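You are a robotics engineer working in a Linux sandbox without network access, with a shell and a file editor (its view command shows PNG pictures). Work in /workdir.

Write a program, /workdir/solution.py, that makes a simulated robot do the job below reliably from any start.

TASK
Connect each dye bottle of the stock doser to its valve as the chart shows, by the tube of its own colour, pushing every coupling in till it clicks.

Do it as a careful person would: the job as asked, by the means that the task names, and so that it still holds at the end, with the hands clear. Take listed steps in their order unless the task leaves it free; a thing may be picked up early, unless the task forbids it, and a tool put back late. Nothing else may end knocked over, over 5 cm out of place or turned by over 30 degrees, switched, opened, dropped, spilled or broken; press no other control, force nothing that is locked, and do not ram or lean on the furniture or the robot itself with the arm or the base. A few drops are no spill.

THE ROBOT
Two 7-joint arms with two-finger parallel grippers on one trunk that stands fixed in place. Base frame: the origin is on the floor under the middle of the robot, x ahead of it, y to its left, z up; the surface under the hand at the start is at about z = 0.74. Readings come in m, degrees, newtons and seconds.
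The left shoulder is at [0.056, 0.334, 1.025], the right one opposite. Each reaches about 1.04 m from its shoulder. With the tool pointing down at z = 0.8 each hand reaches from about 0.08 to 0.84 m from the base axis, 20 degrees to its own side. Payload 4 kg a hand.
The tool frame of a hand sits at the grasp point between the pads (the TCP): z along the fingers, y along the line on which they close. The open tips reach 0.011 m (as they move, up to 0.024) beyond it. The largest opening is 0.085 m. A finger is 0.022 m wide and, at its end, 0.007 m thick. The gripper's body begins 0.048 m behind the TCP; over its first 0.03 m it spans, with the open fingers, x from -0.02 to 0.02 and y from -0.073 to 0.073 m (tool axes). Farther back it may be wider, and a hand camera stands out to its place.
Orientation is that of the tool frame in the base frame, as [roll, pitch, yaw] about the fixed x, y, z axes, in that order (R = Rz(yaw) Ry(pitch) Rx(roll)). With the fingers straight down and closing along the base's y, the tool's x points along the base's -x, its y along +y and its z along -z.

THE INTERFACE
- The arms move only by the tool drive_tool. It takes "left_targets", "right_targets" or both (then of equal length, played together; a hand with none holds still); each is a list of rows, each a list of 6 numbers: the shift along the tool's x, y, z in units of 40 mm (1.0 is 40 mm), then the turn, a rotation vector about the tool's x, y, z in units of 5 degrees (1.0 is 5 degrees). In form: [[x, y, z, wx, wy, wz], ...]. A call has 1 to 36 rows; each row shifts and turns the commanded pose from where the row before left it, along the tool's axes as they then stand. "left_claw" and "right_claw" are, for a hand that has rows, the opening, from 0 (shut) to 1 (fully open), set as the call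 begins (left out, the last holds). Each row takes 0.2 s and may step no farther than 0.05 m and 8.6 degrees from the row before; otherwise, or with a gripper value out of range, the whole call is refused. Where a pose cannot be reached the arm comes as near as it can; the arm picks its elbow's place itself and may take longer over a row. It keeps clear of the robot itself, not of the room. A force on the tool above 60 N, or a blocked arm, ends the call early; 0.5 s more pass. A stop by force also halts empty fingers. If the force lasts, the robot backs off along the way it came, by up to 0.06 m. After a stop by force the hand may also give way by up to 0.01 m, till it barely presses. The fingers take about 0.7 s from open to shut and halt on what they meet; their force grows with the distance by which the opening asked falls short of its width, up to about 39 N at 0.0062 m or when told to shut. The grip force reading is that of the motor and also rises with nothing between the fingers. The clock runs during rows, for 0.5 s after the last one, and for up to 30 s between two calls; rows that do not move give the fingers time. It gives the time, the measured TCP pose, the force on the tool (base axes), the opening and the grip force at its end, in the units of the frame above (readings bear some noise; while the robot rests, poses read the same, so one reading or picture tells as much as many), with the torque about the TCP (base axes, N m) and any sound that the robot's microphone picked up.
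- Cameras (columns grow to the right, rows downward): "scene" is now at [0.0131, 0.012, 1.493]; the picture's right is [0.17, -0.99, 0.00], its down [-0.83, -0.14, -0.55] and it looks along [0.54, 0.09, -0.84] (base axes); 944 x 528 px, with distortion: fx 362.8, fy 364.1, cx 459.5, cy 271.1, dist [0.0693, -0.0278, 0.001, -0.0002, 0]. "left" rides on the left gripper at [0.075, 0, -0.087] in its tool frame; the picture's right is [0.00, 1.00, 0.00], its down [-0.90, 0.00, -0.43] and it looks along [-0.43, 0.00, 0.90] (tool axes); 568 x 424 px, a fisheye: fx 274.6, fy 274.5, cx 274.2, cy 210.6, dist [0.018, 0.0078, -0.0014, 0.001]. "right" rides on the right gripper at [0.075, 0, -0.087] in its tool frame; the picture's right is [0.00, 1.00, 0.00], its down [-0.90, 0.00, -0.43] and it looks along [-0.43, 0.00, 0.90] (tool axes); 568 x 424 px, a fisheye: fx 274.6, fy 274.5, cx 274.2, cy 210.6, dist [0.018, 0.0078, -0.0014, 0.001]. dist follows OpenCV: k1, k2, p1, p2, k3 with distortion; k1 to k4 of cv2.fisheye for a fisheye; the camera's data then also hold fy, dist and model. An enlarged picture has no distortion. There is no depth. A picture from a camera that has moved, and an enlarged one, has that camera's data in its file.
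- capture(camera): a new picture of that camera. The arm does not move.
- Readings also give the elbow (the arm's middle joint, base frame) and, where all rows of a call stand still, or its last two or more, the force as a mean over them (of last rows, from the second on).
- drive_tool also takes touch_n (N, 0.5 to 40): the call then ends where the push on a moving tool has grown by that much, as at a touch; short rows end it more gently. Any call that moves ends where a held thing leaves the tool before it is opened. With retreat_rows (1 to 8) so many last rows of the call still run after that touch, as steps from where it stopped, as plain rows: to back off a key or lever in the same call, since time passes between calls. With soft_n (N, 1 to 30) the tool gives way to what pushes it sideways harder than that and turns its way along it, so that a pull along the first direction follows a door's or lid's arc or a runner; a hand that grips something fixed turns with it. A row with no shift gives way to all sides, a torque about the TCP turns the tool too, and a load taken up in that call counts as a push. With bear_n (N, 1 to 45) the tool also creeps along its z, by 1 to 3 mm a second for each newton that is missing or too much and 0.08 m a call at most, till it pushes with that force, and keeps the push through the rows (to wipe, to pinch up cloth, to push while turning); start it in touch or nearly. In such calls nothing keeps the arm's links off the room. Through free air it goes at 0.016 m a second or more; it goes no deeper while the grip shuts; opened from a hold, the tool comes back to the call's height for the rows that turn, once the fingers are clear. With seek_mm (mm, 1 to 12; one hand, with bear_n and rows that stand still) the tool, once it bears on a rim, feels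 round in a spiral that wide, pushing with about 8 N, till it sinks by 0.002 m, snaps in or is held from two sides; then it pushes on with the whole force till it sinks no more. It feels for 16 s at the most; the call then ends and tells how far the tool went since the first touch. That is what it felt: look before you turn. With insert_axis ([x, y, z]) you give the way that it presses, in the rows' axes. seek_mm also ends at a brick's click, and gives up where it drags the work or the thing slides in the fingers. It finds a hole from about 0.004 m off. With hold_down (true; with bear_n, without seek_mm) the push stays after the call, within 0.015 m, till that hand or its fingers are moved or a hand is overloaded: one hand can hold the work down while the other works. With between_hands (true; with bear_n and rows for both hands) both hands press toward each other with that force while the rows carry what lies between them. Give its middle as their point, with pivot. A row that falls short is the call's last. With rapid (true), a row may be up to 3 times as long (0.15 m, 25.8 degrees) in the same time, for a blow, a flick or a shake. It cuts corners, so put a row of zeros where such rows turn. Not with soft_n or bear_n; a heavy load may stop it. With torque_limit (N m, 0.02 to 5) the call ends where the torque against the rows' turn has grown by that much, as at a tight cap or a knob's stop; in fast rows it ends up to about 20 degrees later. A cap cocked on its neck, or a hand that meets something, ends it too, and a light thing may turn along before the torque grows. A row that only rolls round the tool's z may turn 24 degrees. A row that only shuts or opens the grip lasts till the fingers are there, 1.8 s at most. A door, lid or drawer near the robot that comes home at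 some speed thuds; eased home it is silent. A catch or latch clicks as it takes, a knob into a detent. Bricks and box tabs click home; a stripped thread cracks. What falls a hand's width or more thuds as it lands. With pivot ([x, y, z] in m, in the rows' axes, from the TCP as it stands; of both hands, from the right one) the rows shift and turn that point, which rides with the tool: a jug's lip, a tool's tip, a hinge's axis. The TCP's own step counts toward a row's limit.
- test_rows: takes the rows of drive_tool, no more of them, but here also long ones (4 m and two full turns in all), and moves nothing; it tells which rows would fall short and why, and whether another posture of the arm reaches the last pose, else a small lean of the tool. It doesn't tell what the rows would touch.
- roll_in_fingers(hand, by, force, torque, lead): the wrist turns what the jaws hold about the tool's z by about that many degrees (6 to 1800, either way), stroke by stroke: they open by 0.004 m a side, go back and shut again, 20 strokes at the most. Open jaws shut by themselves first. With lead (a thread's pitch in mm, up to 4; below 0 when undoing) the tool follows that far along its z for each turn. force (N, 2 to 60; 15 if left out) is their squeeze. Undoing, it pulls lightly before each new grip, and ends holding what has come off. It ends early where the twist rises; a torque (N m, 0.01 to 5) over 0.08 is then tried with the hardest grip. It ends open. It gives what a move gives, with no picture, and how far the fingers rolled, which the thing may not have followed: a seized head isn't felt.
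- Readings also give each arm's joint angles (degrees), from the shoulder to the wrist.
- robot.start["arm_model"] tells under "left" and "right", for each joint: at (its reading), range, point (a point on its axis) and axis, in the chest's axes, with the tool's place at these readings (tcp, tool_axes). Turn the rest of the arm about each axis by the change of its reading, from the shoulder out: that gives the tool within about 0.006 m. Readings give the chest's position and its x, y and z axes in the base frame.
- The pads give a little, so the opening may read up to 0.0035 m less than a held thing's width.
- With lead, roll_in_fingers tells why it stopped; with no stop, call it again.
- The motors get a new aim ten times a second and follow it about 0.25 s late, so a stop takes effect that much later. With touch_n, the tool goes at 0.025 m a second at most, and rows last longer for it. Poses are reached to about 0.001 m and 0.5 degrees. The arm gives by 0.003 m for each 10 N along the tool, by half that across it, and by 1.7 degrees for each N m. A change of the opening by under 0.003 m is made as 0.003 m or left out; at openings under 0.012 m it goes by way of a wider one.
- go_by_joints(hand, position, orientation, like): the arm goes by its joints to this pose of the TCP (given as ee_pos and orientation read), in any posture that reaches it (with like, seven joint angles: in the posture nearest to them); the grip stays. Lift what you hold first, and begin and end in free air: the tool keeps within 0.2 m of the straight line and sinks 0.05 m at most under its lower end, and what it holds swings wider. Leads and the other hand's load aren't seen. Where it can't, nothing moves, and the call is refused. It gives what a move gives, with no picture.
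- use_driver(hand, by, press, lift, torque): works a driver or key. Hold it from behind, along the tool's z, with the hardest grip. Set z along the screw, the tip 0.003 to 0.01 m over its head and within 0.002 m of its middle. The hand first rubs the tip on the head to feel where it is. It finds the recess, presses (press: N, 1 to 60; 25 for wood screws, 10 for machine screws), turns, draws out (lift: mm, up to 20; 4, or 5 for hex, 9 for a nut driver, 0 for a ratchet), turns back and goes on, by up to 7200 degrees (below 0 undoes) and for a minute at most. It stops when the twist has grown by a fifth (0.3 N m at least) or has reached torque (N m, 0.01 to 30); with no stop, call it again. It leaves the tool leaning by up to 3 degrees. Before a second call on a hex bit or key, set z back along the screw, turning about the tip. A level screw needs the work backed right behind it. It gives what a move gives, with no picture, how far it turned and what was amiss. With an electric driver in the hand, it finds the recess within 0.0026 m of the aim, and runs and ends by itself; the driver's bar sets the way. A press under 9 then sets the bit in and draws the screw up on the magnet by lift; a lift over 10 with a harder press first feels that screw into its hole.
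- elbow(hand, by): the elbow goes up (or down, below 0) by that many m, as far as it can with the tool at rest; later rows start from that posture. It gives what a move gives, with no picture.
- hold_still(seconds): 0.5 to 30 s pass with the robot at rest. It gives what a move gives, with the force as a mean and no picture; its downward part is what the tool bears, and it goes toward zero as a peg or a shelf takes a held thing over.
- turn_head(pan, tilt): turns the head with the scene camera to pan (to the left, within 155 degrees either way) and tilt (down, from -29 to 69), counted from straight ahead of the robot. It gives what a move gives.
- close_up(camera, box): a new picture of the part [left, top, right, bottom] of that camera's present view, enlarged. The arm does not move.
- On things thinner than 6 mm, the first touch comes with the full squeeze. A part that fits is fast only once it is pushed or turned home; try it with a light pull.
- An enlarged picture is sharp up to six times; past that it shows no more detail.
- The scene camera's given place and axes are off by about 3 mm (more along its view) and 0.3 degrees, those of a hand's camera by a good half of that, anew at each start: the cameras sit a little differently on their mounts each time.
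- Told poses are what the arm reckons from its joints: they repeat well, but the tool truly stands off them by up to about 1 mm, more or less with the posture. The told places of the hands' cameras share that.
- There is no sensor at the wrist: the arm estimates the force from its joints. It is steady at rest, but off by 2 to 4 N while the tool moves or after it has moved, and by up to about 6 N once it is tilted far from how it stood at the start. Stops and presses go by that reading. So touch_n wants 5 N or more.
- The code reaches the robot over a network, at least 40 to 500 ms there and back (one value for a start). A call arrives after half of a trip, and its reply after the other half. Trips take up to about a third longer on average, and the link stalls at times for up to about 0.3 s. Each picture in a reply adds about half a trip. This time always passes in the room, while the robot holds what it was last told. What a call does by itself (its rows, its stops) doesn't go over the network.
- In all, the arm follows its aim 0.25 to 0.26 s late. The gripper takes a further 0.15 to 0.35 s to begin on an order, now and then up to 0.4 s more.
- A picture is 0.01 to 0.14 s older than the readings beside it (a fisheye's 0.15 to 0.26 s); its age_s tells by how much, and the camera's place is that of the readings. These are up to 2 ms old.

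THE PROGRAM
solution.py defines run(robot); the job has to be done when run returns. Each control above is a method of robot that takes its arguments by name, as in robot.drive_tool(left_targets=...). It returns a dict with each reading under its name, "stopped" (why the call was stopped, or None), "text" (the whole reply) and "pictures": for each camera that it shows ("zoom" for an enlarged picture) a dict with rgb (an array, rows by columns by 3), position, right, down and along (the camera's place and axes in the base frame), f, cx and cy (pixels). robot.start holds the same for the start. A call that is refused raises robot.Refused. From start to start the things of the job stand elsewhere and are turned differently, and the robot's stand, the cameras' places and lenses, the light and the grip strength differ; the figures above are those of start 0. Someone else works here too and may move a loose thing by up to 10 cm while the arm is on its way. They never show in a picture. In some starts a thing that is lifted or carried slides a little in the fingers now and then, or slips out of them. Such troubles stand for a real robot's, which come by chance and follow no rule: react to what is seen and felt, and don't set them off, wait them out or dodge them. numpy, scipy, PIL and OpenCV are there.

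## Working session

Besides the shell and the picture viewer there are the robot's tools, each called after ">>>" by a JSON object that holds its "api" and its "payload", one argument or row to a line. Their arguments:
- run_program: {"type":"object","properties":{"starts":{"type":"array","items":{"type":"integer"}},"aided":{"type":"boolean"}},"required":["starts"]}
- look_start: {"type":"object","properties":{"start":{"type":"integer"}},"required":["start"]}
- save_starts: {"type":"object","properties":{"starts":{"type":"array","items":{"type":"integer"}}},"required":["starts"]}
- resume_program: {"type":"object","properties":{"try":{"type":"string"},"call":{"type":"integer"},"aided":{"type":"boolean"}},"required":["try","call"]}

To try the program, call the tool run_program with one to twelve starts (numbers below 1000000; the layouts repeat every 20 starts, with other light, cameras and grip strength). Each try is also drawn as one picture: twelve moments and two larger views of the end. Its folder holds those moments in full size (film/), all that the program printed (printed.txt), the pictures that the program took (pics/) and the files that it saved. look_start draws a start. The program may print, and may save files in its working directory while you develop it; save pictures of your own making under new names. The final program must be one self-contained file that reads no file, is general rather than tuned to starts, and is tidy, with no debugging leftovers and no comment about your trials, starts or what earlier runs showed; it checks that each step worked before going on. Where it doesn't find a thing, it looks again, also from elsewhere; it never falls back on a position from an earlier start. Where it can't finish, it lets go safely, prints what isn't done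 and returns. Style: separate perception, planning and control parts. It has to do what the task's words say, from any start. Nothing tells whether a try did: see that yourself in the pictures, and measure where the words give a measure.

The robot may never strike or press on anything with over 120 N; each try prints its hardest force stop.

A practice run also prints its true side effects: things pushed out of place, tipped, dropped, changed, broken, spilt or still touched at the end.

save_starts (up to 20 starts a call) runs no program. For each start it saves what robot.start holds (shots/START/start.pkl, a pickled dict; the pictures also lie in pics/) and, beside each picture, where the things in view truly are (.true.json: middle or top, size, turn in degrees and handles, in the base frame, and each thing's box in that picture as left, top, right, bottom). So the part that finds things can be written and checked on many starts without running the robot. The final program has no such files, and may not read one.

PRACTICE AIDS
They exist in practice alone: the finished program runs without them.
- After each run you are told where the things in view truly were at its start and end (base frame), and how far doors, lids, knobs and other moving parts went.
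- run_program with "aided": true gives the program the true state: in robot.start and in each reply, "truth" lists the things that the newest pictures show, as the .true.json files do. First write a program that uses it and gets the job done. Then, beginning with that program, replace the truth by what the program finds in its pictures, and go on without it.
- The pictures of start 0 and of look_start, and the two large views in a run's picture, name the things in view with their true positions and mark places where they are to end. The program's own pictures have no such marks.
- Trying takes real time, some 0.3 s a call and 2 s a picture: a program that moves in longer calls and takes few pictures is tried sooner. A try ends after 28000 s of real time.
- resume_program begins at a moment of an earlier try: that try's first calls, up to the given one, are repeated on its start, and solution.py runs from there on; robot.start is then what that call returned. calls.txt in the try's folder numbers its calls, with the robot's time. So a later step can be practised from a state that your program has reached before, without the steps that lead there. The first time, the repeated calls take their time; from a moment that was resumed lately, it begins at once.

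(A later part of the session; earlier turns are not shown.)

```bash
cd /workdir && ls && wc -l src/*.py dev/*.py && cat src/a_head.py && cat src/g_job.py
```

```text
__pycache__
dev
pics
runs
shots
solution.py
src
start0
view
   134 src/a_head.py
   312 src/b_see.py
   185 src/c_see.py
    21 src/d_see.py
   215 src/e_plan.py
   113 src/f_ctl.py
   233 src/g_job.py
    56 dev/base.py
    81 dev/debug_tail.py
    10 dev/ld.py
  1205 dev/lib_all.py
    19 dev/meas.py
    14 dev/montage.py
    10 dev/sheet.py
    13 dev/t_black.py
    22 dev/t_coup.py
     7 dev/t_cross.py
    15 dev/t_doser.py
    17 dev/t_scene.py
    12 dev/tile.py
    34 dev/tri.py
  2728 total
"""Connect each dye bottle of the stock doser to its valve, as the chart shows.

Perception finds the doser, the chart, the couplings and the tubes in the pictures.
Planning picks grasps, places and paths.  Control moves the arms and checks each step.
Lengths are in metres, angles in degrees.
"""
from collections import Counter
from dataclasses import dataclass, replace

import cv2
import numpy as np
from scipy import ndimage
from scipy.optimize import least_squares
from scipy.spatial.transform import Rotation

UP = np.array([0.0, 0.0, 1.0])
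TABLE_Z = 0.74
SIDES = {"left": 1, "right": -1}
COLOURS = ("red", "yellow", "blue", "black")

# The doser, in its own frame: to the left along its face, out from its face, up from the table.
BOTTLE_SLOTS = (0.210, 0.158, 0.106, 0.054)
VALVE_SLOTS = (-0.0655, -0.1135, -0.1615, -0.2095)
SLOTS = BOTTLE_SLOTS + VALVE_SLOTS
SOCKET_HEIGHT = 0.033
DOSER_BOXES = (
    ((-0.030, -0.120, 0.0), (0.240, 0.0, 0.068)),
    ((0.025, -0.115, 0.0), (0.240, -0.050, 0.146)),
    ((-0.240, -0.120, 0.0), (-0.028, 0.0, 0.092)),
    ((-0.230, -0.105, 0.0), (-0.045, -0.050, 0.116)),
    ((-0.300, -0.400, 0.0), (0.300, -0.130, 0.290)),
)

# A coupling, measured along its axis from the middle of its body toward the pin.
BODY_RADIUS = 0.0085
FERRULE_RADIUS = 0.004
PIN_RADIUS = 0.003
FERRULE_END = -0.0215
BODY_REAR = -0.0135
BODY_FRONT = 0.0165
PIN_TIP = 0.0445
TUBE_RADIUS = 0.0025
TUBE_LENGTH = 0.53

# The gripper, in its tool frame, at narrow openings.
FULL_OPENING = 0.085
USUAL_OPENING = 0.030
FINGER_TIP = 0.024
PAD_HALF_WIDTH = 0.011
PAD_THICKNESS = 0.0075
BACKING_THICKNESS = 0.014
BACKING_SETBACK = 0.006


class Trouble(Exception):
    """A step did not work out."""


def unit(heading):
    """The level unit vector of a heading."""
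    angle = np.radians(heading)
    return np.stack([np.cos(angle), np.sin(angle), np.zeros_like(angle)], -1)


def wrap(angle):
    return (angle + 180.0) % 360.0 - 180.0


def heading_of(vector):
    return float(np.degrees(np.arctan2(vector[1], vector[0])))


def level_distance(one, other):
    return np.linalg.norm(np.asarray(one)[..., :2] - np.asarray(other)[..., :2], axis=-1)


def grid(*axes):
    """All combinations of the given values, one in each row."""
    return np.stack(np.meshgrid(*axes, indexing="ij"), -1).reshape(-1, len(axes))


def span(low, high, step):
    return np.linspace(low, high, int(round((high - low) / step)) + 1)


def ramp(value, low, high):
    return np.clip((value - low) / (high - low), 0, 1).astype(np.float32)


def climb(score, start, steps, rounds=4):
    """Maximise a vectorised score on ever finer grids round the best point so far."""
    best, steps = np.array(start, float), np.array(steps, float)
    offsets = grid(*[np.arange(-2.0, 3.0)] * len(best))
    for _ in range(rounds):
        trials = best + offsets * steps
        values = score(trials)
        best, steps = trials[np.argmax(values)], steps / 2
    return best, float(values.max())


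@dataclass(frozen=True)
class Pose:
    """A hand: its TCP, the heading of a held pin, and the fingers' lean toward that heading."""
    position: np.ndarray
    heading: float
    lean: float = 0.0

    @property
    def axes(self):
        turn = Rotation.from_euler("yz", (-self.lean, self.heading), degrees=True)
        return turn.as_matrix() * (-1, 1, -1)

    def world(self, local):
        return self.position + np.asarray(local) @ self.axes.T

    def moved(self, by):
        return replace(self, position=self.position + by)

    def raised_to(self, height):
        return self.moved((height - self.position[2]) * UP)


@dataclass(frozen=True)
class Hold:
    """How a coupling sits in a hand: its middle in the tool frame, and the lean that levels it."""
    offset: np.ndarray
    lean: float

    def pose_for(self, centre, heading):
        """The hand's pose that puts the coupling level at this place."""
        pose = Pose(np.asarray(centre), heading, self.lean)
        return pose.moved(-pose.axes @ self.offset)


class Job:
    """Plugs in one coupling after another, and looks the table over before each."""
    ROUNDS = 2

    def __init__(self, robot):
        self.arms = Arms(robot)
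        self.eyes = Eyes(robot, self.arms)
        self.doser = self.table = self.scene = None
        self.links, self.clicked, self.setbacks = {}, set(), Counter()

    def run(self):
        for hand in SIDES:
            self.arms.park(hand)
        self.find_doser()
        self.measure_doser()
        for _ in range(self.ROUNDS):
            self.survey()
            if not self.missing():
                return
            if not self.take_next():
                return

    def missing(self):
        """What is still to be plugged in."""
        if not self.links:
            return ["all tubes"]
        return [f"the {colour} tube at its {end}" for colour, slots in self.links.items()
                for end, slot in zip(("bottle", "valve"), slots) if slot not in self.clicked]

    # Looking

    def find_doser(self):
        """Find the doser with the head camera, and read which sockets belong together."""
        for pan, tilt in ((-4, 54), (-25, 48), (20, 48), (0, 38), (-50, 50), (45, 50)):
            self.eyes.turn_head(pan, tilt)
            for guess in guess_dosers(self.eyes.overview)[:3]:
                picture = self.eyes.zoom_scene(guess.world(
                    [(left, *rest) for left in (-0.27, 0.27) for rest in ((0, 0), (-0.26, 0.26))]))
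                doser, count = fit_doser([picture], guess, SLOTS, 0.012)
                if count < 4:
                    continue
                slots, chart = read_sockets(picture, doser), read_chart(picture, doser)
                links = {colour: (slots.get(colour), slots.get(chart.get(colour)))
                         for colour in COLOURS}
                if {slot for pair in links.values() for slot in pair} == set(SLOTS):
                    self.doser, self.links = doser, links
                    return
        raise Trouble("the doser and its chart were not found")

    def measure_doser(self):
        """Look at the sockets from close by, and line the head camera up with the hands."""
        pictures = []
        for hand, slots in (("left", BOTTLE_SLOTS), ("right", VALVE_SLOTS)):
            middle, heading = np.mean(slots), self.doser.heading
            self.arms.move(hand, Pose(self.doser.world((middle, 0.13, 0.16)), heading),
                           opening=USUAL_OPENING)
            pictures.append(self.eyes.calibrate(hand))
            self.arms.park(hand)
        doser, count = fit_doser(pictures, self.doser, SLOTS, 0.016)
        if count >= 2:
            self.eyes.offsets["scene"] += (doser.x - self.doser.x, doser.y - self.doser.y, 0)
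            self.doser = doser

    def survey(self):
        picture = self.eyes.zoom_scene(self.doser.world(
            [(left, *rest) for left in (-0.33, 0.33) for rest in ((0, 0.06), (0.42, 0))]))
        hands = [self.arms.pose(hand).world(GRIPPER) for hand in SIDES]
        self.scene = read_scene(picture, self.doser, hands)
        self.clicked &= set(self.scene.plugged)
        if self.table is None:
            self.table = known_table(self.scene, self.doser)

    def look_down(self, hand, coupling):
        """The coupling under a hovering hand, seen from close by, and the ways to take it."""
        pose = self.arms.pose(hand)
        view = TableView(self.eyes.look(hand), coupling.centre, 0.09, 0.0005,
                         [pose.world(FINGERS)] + doser_blockers(self.doser, self.scene.plugged))
        couplings = [found for colour in COLOURS for found in view.couplings(colour, 2)]
        same = [found for found in couplings if found.colour == coupling.colour
                and level_distance(found.centre, coupling.centre) < 0.011
                and abs(wrap(found.heading - coupling.heading)) < 25]
        if not same:
            raise Trouble(f"the {coupling.colour} coupling is not where it was seen")
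        found = min(same, key=lambda other: level_distance(other.centre, coupling.centre))
        tubes = view.tubes(couplings)
        return found, [best_grasp(style, found, couplings, view, tubes)
                       for style in (BY_BODY, BY_SHOULDERS, BY_PIN)]

    # Deciding

    def take_next(self):
        """Work on the best coupling that a hand can get at; False if there is none."""
        for coupling, slot in rank_couplings(self.scene, self.doser, self.links, self.setbacks):
            choice = self.choose_hand(coupling, slot)
            if choice is None:
                continue
            try:
                self.take(coupling, slot, *choice)
            except Trouble as trouble:
                print(f"Trying again: {trouble}.")
                self.setbacks[coupling.colour, slot] += 1
                self.arms.grip(choice[0], USUAL_OPENING)
            self.arms.park(choice[0])
            return True
        return False

    def choose_hand(self, coupling, slot):
        """A hand and heading to take a coupling with, and whether it gets to the socket too."""
        choices = hand_choices(coupling, (coupling.centre + self.doser.socket(slot)) / 2)
        for direct in (True, False):
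            for hand, heading in choices:
                grasp = BY_BODY.pose(coupling, heading)
                hover, hold = grasp.raised_to(HOVER_Z), hold_at(grasp, coupling)
                path = [hover, replace(grasp, heading=heading + 5 * np.sign(heading))]
                onward = carry_path(self.doser, self.scene.plugged, grasp,
                                    socket_pose(self.doser, slot, hold, VIEW_GAP))
                if onward and direct:
                    path += onward + [socket_pose(self.doser, slot, hold, SEATED_GAP - 0.025)]
                if onward and self.arms.reaches(hand, path):
                    return hand, heading, direct
        return None

    def take(self, seen, slot, hand, heading, direct):
        """Pick a coupling up, and plug it in or lay it where that will go better."""
        self.arms.move(hand, BY_BODY.pose(seen, heading).raised_to(HOVER_Z), opening=USUAL_OPENING)
        coupling, grasps = self.look_down(hand, seen)
        heading += wrap(coupling.heading - heading)
        crowded = grasps[0].cost > CLEAN_COST
        grasp = (min(grasps, key=lambda item: item.cost + item.style.penalty) if crowded
                 else grasps[0])
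        hold = self.pick(hand, coupling, heading, grasp)
        if direct and grasp.style is BY_BODY:
            self.plug_in(hand, seen, slot, hold)
        elif direct:
            self.lay_down(hand, seen, hold, coupling.centre, [(heading, 0.0)])
        else:
            side = np.sign(heading - self.doser.heading)
            self.lay_down(hand, seen, hold, (coupling.centre + self.doser.socket(slot, 0.15)) / 2,
                          [(self.doser.heading + side * turn, 0.0) for turn in (20, 45)])

    # Acting

    def pick(self, hand, coupling, heading, grasp):
        """Shut the fingers on a lying coupling; gives how it sits in them."""
        arms, style = self.arms, grasp.style
        pose = style.pose(coupling, heading, grasp.aside)
        arms.move(hand, pose.moved(0.035 * UP), opening=grasp.opening)
        arms.move(hand, pose.moved(0.02 * UP))
        arms.go(hand, pose, step=0.003, touch_n=7)
        if arms.pose(hand).position[2] > pose.position[2] + 0.0025:
            raise Trouble(f"the fingers landed on something beside the {coupling.colour} coupling")
        arms.grip(hand, 0.0)
        if not style.width - 0.0035 < arms.width(hand) < style.width + 0.0012:
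            raise Trouble(f"the fingers did not shut cleanly on the {coupling.colour} coupling")
        return hold_at(arms.pose(hand), coupling)

    def carry(self, hand, goal):
        path = carry_path(self.doser, self.scene.plugged, self.arms.pose(hand), goal)
        if path is None:
            raise Trouble("there is no clear way past the doser")
        width = self.arms.width(hand)
        self.arms.move(hand, *path, step=0.016, turn=5.0)
        if self.arms.width(hand) < width - 0.003:
            raise Trouble("a coupling slipped out of the fingers")

    def lay_down(self, hand, coupling, hold, near, headings):
        """Lay the held coupling on a free part of the table near a point, and let go."""
        arms, refused = self.arms, []
        for place in resting_places(coupling, self.scene, self.doser, self.table, near, headings):
            if any(level_distance(place.centre, other) < 0.04 for other in refused):
                continue
            pose = hold.pose_for(place.centre, place.heading)
            path = carry_path(self.doser, self.scene.plugged, arms.pose(hand), pose)
            if path and arms.reaches(hand, path):
                self.carry(hand, pose.moved(0.015 * UP))
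                arms.go(hand, pose.moved(0.0005 * UP), step=0.003, touch_n=7)
                arms.grip(hand, arms.width(hand) + 0.01)
                return
            refused.append(place.centre)
        raise Trouble(f"there is no place to lay the {coupling.colour} coupling")

    def plug_in(self, hand, coupling, slot, hold):
        """Carry the held coupling to its socket, push it home and let go."""
        arms, doser = self.arms, self.doser
        self.carry(hand, socket_pose(doser, slot, hold, VIEW_GAP))
        picture = self.eyes.zoom_fingers(hand)
        hold = self.check_hold(hand, picture, hold, coupling.colour)
        doser, _ = fit_doser([picture], doser, [slot], 0.008)
        arms.move(hand, socket_pose(doser, slot, hold, AIM_GAP), step=0.016)
        self.aim(hand, slot, doser)
        reply = arms.go(hand, socket_pose(doser, slot, hold, -0.009), step=0.002, touch_n=10)
        if reply["stopped"]:
            arms.go(hand, socket_pose(doser, slot, hold, AIM_GAP), step=0.005)
            raise Trouble("the pin missed its socket")
        pushed = self.push_home(hand, socket_pose(doser, slot, hold, SEATED_GAP))
        if not pushed:
            raise Trouble("the coupling did not click")
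        self.clicked.add(slot)
        arms.grip(hand, 0.028)

    def check_hold(self, hand, picture, hold, colour):
        return fit_hold(picture, self.arms.pose(hand), hold, colour)

    def aim(self, hand, slot, doser):
        again, count = fit_doser([self.eyes.zoom_fingers(hand)], doser, [slot], 0.008)
        return (self.doser.local(doser.socket(slot)) - self.doser.local(self.doser.socket(slot)),
                self.doser.local(again.socket(slot)) - self.doser.local(self.doser.socket(slot)), count)

    def push_home(self, hand, seated):
        """Push along the pin until the coupling clicks; tells whether it did."""
        arms, ahead = self.arms, unit(self.doser.heading)
        row = np.r_[ahead @ seated.axes / 0.04, 0, 0, 0]
        clicked = False
        for _ in range(16):
            reply = arms.drive(hand, [(row * 0.003).tolist()])
            push = -np.array(reply[f"{hand}_contact_force"]) @ ahead
            _note(f'    push {np.round((arms.pose(hand).position - seated.position) @ self.doser.axes.T * 1e3, 1)} lean {arms.pose(hand).lean:.1f} F {np.round(self.doser.axes @ reply[f"{hand}_contact_force"], 1)} M {reply[f"{hand}_moment"]} w {arms.width(hand)}')
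            clicked = "snap" in reply["text"] or "click" in reply["text"]
            if clicked or reply["stopped"] or push > 48:
                break
        if push > 5:
            arms.drive(hand, [(-row * 0.0003 * push).tolist()])
        return clicked


def run(robot):
    job = Job(robot)
    try:
        job.run()
    except (Trouble, robot.Refused) as trouble:
        print(f"Stopped: {trouble}.")
    missing = job.missing()
    print(f"Not done: {', '.join(missing)}." if missing else "All four tubes are connected.")
```

```bash
cd /workdir && cat src/f_ctl.py src/e_plan.py
```

```text
# ----------------------------------------------------------------------------------------------
# Control
# ----------------------------------------------------------------------------------------------

class Arms:
    """Moves the hands along poses, and keeps the latest readings."""

    def __init__(self, robot):
        self.robot, self.reading = robot, robot.start
        self.headings = dict.fromkeys(SIDES, 0.0)

    def axes(self, hand):
        return Rotation.from_euler("xyz", self.reading[f"{hand}_orientation"],
                                   degrees=True).as_matrix()

    def pose(self, hand):
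        axes, last = self.axes(hand), self.headings[hand]
        heading = last + wrap(heading_of(axes[:, 1]) - 90 - last)
        lean = np.degrees(np.arctan2(axes[:, 2] @ unit(heading), -axes[2, 2]))
        return Pose(np.array(self.reading[f"{hand}_ee_pos"], float), heading, float(lean))

    def width(self, hand):
        return self.reading[f"{hand}_width"]

    def _rows(self, hand, path):
        position, axes, rows = self.pose(hand).position, self.axes(hand), []
        for pose in path:
            turn = Rotation.from_matrix(axes.T @ pose.axes).as_rotvec(degrees=True)
            rows.append(np.r_[(pose.position - position) @ axes / 0.04, turn / 5].tolist())
            position, axes = pose.position, pose.axes
        return rows

    def drive(self, hand, rows, opening=None, **options):
        if opening is not None:
            options[f"{hand}_claw"] = float(opening / FULL_OPENING)
        self.reading = self.robot.drive_tool(**{f"{hand}_targets": rows}, **options)
        return self.reading

    def reaches(self, hand, poses):
        rows = self._rows(hand, sweep([self.pose(hand), *poses], 0.25, 45.0))
        return "every row is in reach" in self.robot.test_rows(**{f"{hand}_targets": rows})["text"]

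    def go(self, hand, *poses, step=0.035, turn=6.5, opening=None, **options):
        """Move through the poses until something stops the hand; gives the last reply."""
        path = sweep([self.pose(hand), *poses], step, turn)
        for first in range(0, len(path), 24):
            part = path[first:first + 24]
            reply = self.drive(hand, self._rows(hand, part), opening, **options)
            self.headings[hand] = (self.headings[hand] + part[-1].heading) / 2
            self.headings[hand] = self.pose(hand).heading
            if reply["stopped"]:
                break
        return reply

    def move(self, hand, *poses, **options):
        """Move through the poses in free air, and check that the hand arrived."""
        for path in (poses, poses[-1:]):
            stopped = self.go(hand, *path, **options)["stopped"]
            if stopped:
                raise Trouble(f"the {hand} arm was stopped: {stopped}")
            now = self.pose(hand)
            if (np.linalg.norm(now.position - poses[-1].position) < 0.002
                    and abs(now.heading - poses[-1].heading) < 1.0):
                return
        if np.linalg.norm(now.position - poses[-1].position) > 0.008:
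            raise Trouble(f"the {hand} hand did not reach its goal")

    def grip(self, hand, opening):
        self.drive(hand, [[0.0] * 6] * 2, opening)

    def park(self, hand):
        pose = self.pose(hand)
        self.move(hand, pose.raised_to(max(pose.position[2], HOVER_Z + 0.06)), parking(hand))


class Eyes:
    """Takes pictures, and corrects the cameras' told places."""

    def __init__(self, robot, arms):
        self.robot, self.arms = robot, arms
        self.offsets = {camera: np.zeros(3) for camera in ("scene", *SIDES)}
        self.overview = None

    def _picture(self, camera, data):
        axes = np.eye(3) if camera == "scene" else self.arms.axes(camera)
        return Picture(data, axes @ self.offsets[camera])

    def look(self, camera):
        return self._picture(camera, self.robot.capture(camera=camera)["pictures"][camera])

    def zoom(self, camera, box):
        return self._picture(camera, self.robot.close_up(camera=camera, box=box)["pictures"]["zoom"])

    def turn_head(self, pan, tilt):
        self.arms.reading = self.robot.turn_head(pan=pan, tilt=tilt)
        self.overview = self.look("scene")

    def zoom_scene(self, points):
        return self.zoom("scene", self.overview.box(points))

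    def zoom_fingers(self, hand):
        return self.zoom(hand, [194, 200, 354, 360])

    def calibrate(self, hand):
        """Correct a hand's camera by its own fingers; gives the picture, corrected."""
        picture = self.zoom(hand, [164, 170, 384, 330])
        offset = camera_offset(picture, self.arms.pose(hand), self.arms.width(hand))
        if np.linalg.norm(offset) < 0.007:
            self.offsets[hand] += offset
            picture.position += self.arms.axes(hand) @ offset
        return picture


# ----------------------------------------------------------------------------------------------
# Planning
# ----------------------------------------------------------------------------------------------

HOVER_Z = TABLE_Z + 0.125
CARRY_Z = TABLE_Z + 0.095
GRIP_LEAN = 12.0
VIEW_GAP = 0.065
AIM_GAP = 0.012
SEATED_GAP = BODY_FRONT - PIN_TIP
CLEAN_COST = 1.0

FINGERS = np.concatenate([grid([-x, 0.0, x], span(-y, y, 0.012), [z]) for x, y, z in (
    (0.011, 0.023, 0.024), (0.011, 0.029, 0.017), (0.011, 0.032, 0.0), (0.016, 0.047, -0.024),
    (0.020, 0.060, -0.048), (0.020, 0.071, -0.076))])
WRIST = np.concatenate([0.045 * unit(np.arange(0.0, 360.0, 30.0)) + z * UP
                        for z in (-0.076, -0.11, -0.15, -0.2, -0.25)])
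CAMERA = np.r_[grid([0.055, 0.10], [-0.02, 0.0, 0.02], [-0.068, -0.115]),
               grid([0.08], [-0.048, 0.0, 0.048], [-0.15, -0.19])]
GRIPPER = np.concatenate([FINGERS, WRIST, CAMERA])


def parking(hand):
    """Where a hand waits, out of the head camera's view of the work."""
    return Pose(np.array([0.34, 0.46 * SIDES[hand], 1.02]), 20.0 * SIDES[hand])


def sweep(poses, step, turn):
    """Evenly spaced poses that lead from the first pose through all the others."""
    path = []
    for start, end in zip(poses, poses[1:]):
        shift = end.position - start.position
        swing = np.array([end.heading - start.heading, end.lean - start.lean])
        count = int(max(np.linalg.norm(shift) / step, np.linalg.norm(swing) / turn)) + 1
        path += [Pose(start.position + shift * share, start.heading + swing[0] * share,
                      start.lean + swing[1] * share) for share in np.arange(1, count + 1) / count]
    return path


def clear_of(doser, plugged, poses, margin=0.006):
    """Whether the gripper keeps off the doser and the plugged couplings along these poses."""
    local = doser.local(np.concatenate([pose.world(GRIPPER)
                                        for pose in poses[:1] + sweep(poses, 0.01, 6.0)]))
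    return not any(((local > np.subtract(low, margin)) & (local < np.add(high, margin))).all(1).any()
                   for low, high in (*DOSER_BOXES, *map(plug_box, plugged)))


@dataclass(frozen=True)
class Style:
    """A way to take a lying coupling.  Only a level grip on the body serves to plug it in."""
    along: float
    width: float
    lean: float
    tip_height: float
    penalty: float

    def pose(self, coupling, heading, aside=0.0):
        pose = Pose(coupling.at(self.along, aside), heading, self.lean)
        rise = (self.tip_height + PAD_HALF_WIDTH * np.sin(np.radians(self.lean))
                - BODY_RADIUS) / np.cos(np.radians(self.lean))
        return pose.moved(-pose.axes[:, 2] * (FINGER_TIP + rise))


BY_BODY = Style(0.0, 2 * BODY_RADIUS, GRIP_LEAN, 0.0008, 0.0)
BY_SHOULDERS = Style(0.001, 2 * BODY_RADIUS, 0.0, 0.0055, 1.5)
BY_PIN = Style(0.033, 2 * PIN_RADIUS, 0.0, 0.005, 2.0)


@dataclass(frozen=True)
class Grasp:
    """A style, how far aside and how wide the fingers go down, and how much is in their way."""
    style: Style
    aside: float
    opening: float
    cost: float


def best_grasp(style, coupling, couplings, view, tubes):
    """The grasp of a style that keeps the fingers clearest of all couplings and tubes."""
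    step = 0.0005
    along, across = style.along + span(-0.012, 0.012, 0.002), span(-0.05, 0.05, step)
    points = coupling.at(*grid(along, across).T)
    tops = np.max([other.top(points) for other in couplings]
                  + [0.0055 * view.read(tubes, points)], 0).reshape(len(along), -1)

    def overlap(inner, side, margin):
        """The area (square mm) in which a finger, grown by a margin, would land on something."""
        depth = side * (across - inner)
        under = np.select([depth < -margin, depth < PAD_THICKNESS + margin,
                           depth < BACKING_THICKNESS + margin],
                          [1.0, style.tip_height, style.tip_height + BACKING_SETBACK], 1.0)
        return float(ramp(tops - under, 0.0, 0.002).sum())

    def finger(side):
        rooms = span(0.0015, 0.0075, step)
        inners = side * (style.width / 2 + rooms)
        costs = [0.1 * overlap(inner, side, 0.0) + 0.004 * overlap(inner, side, 0.002)
                 + 0.001 * overlap(inner, side, 0.004) + 2 * abs(room - 0.0065)
                 for inner, room in zip(inners, rooms)]
        return inners[np.argmin(costs)], min(costs)

    (left, left_cost), (right, right_cost) = finger(1), finger(-1)
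    return Grasp(style, (left + right) / 2, max(left - right, 0.012), left_cost + right_cost)


def socket_pose(doser, slot, hold, gap):
    """The hand's pose that holds the pin's tip this far before a socket."""
    return hold.pose_for(doser.socket(slot, PIN_TIP + gap), doser.heading)


def hold_at(pose, coupling):
    """How a lying coupling sits in a hand that has shut on it at this pose."""
    return Hold((coupling.centre - pose.position) @ pose.axes * (1, 0, 1), pose.lean)


def carry_path(doser, plugged, start, end):
    """A path over the table between two low poses that keeps off the doser, or None."""
    lifted, above = start.raised_to(CARRY_Z), end.raised_to(CARRY_Z)
    for out in (0.0, 0.04, 0.08):
        via = [lifted.moved(out * doser.axes[1]), above.moved(out * doser.axes[1])] if out else []
        if clear_of(doser, plugged, [start, lifted, *via, above, end]):
            return [lifted, *via, above, end]
    return None


def hand_choices(coupling, toward):
    """Hands, each with the wrist's heading for a coupling, likeliest first."""
    choices = [(abs(heading) + 150 * (hand != ("left" if toward[1] > 0 else "right")), hand, heading)
               for hand, side in SIDES.items()
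               for heading in wrap(coupling.heading) + np.array([-360.0, 0.0, 360.0])
               if -120 < side * heading < 275]
    return [(hand, heading) for _, hand, heading in sorted(choices)]


def slot_for(coupling, scene, slots):
    """The socket for a loose coupling, so that its tube unfolds with no curl in it."""
    bottle, valve = slots
    if bottle in scene.plugged or valve in scene.plugged:
        return valve if bottle in scene.plugged else bottle
    trace = scene.traces[coupling]
    if len(trace) > 60:
        ways = np.diff(trace, axis=0)
        turning = np.unwrap(np.arctan2(ways[:, 1], ways[:, 0]))
        if abs(turning[-1] - turning[0]) > 1.5:
            return bottle if turning[-1] > turning[0] else valve
    partner = scene.partner(coupling)
    return valve if partner and coupling.local(partner.centre)[1] > 0 else bottle


def crossings_over(colour, scene):
    """How often other loose tubes lie across this one."""
    loose = {coupling.colour for coupling in scene.loose} - {colour, "black"}
    trace = max((scene.traces[end] for end in scene.ends(colour)), key=len)
    own = scene.view.read(scene.view.dyes[colour], trace)
    other = sum((scene.view.read(scene.view.dyes[name], trace) for name in loose), 0 * own)
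    return ndimage.label((own < 0.5) & (other > 0.5))[1]


def rank_couplings(scene, doser, links, setbacks):
    """The loose couplings with their sockets, in the order in which they are best taken."""
    tubes = scene.view.tubes(scene.loose)
    ranked = []
    for coupling in scene.loose:
        colour = coupling.colour
        slot = slot_for(coupling, scene, links[colour])
        ends = scene.ends(colour)
        begun = any(end in scene.plugged.values() for end in ends)
        depth = np.mean([doser.local(scene.traces[end])[:, 1].mean() for end in ends])
        crowding = best_grasp(BY_BODY, coupling, scene.loose, scene.view, tubes).cost
        cost = (20 * depth - 4 * begun + 0.7 * crossings_over(colour, scene)
                + 0.15 * min(crowding, 4) - 3 * level_distance(coupling.centre, doser.socket(slot))
                + 2 * setbacks[colour, slot])
        ranked.append((cost, len(ranked), coupling, slot))
    return [(coupling, slot) for _, _, coupling, slot in sorted(ranked)]


def known_table(scene, doser):
    """An outline within which there is surely table: round the doser's foot and the couplings."""
    points = np.r_[[coupling.centre for coupling in scene.loose], doser.corners(DOSER_BOXES[0]),
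                   doser.corners(DOSER_BOXES[2])]
    return cv2.convexHull(np.float32(points[:, :2]))


def resting_places(coupling, scene, doser, table, near, headings):
    """Places where a coupling can be laid down with room for the fingers, best first."""
    view = scene.view
    taken = view.tubes(scene.loose) | ~view.valid
    own = scene.traces.get(coupling, np.zeros((0, 3)))[:24]
    for point in own:
        taken &= level_distance(view.points, point) > 0.005
    for other in scene.loose:
        if other is not coupling:
            taken |= other.top(view.points) > 0
    room = np.float32(ndimage.distance_transform_edt(~taken) * view.step)
    spots = doser.world(grid(span(-0.3, 0.3, 0.008), span(0.11, 0.45, 0.008), [BODY_RADIUS]))
    inside = np.array([cv2.pointPolygonTest(table, tuple(map(float, spot[:2])), True)
                       for spot in spots])
    spots, inside = spots[inside > 0], inside[inside > 0]
    partner, places = scene.partner(coupling), []
    for heading, heading_cost in headings:
        def room_at(*alongs):
            return np.min([view.read(room, spots + along * unit(heading)) for along in alongs], 0)

        costs = (level_distance(spots, near) + heading_cost
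                 + 0.2 * ramp(room_at(-0.008, 0.008), 0.036, 0.02)
                 + 0.3 * ramp(room_at(-0.008, 0.008), 0.024, 0.008)
                 + 0.05 * ramp(room_at(-0.03, 0.025, 0.04), 0.015, 0.003)
                 + 0.05 * ramp(inside, 0.03, 0.0))
        if partner:
            costs += 10 * np.maximum(level_distance(spots, partner.centre) - 0.85 * TUBE_LENGTH, 0)
        places += [(cost, replace(coupling, centre=spot, heading=heading))
                   for cost, spot in zip(costs, spots)]
    return [place for _, place in sorted(places, key=lambda item: item[0])]
```

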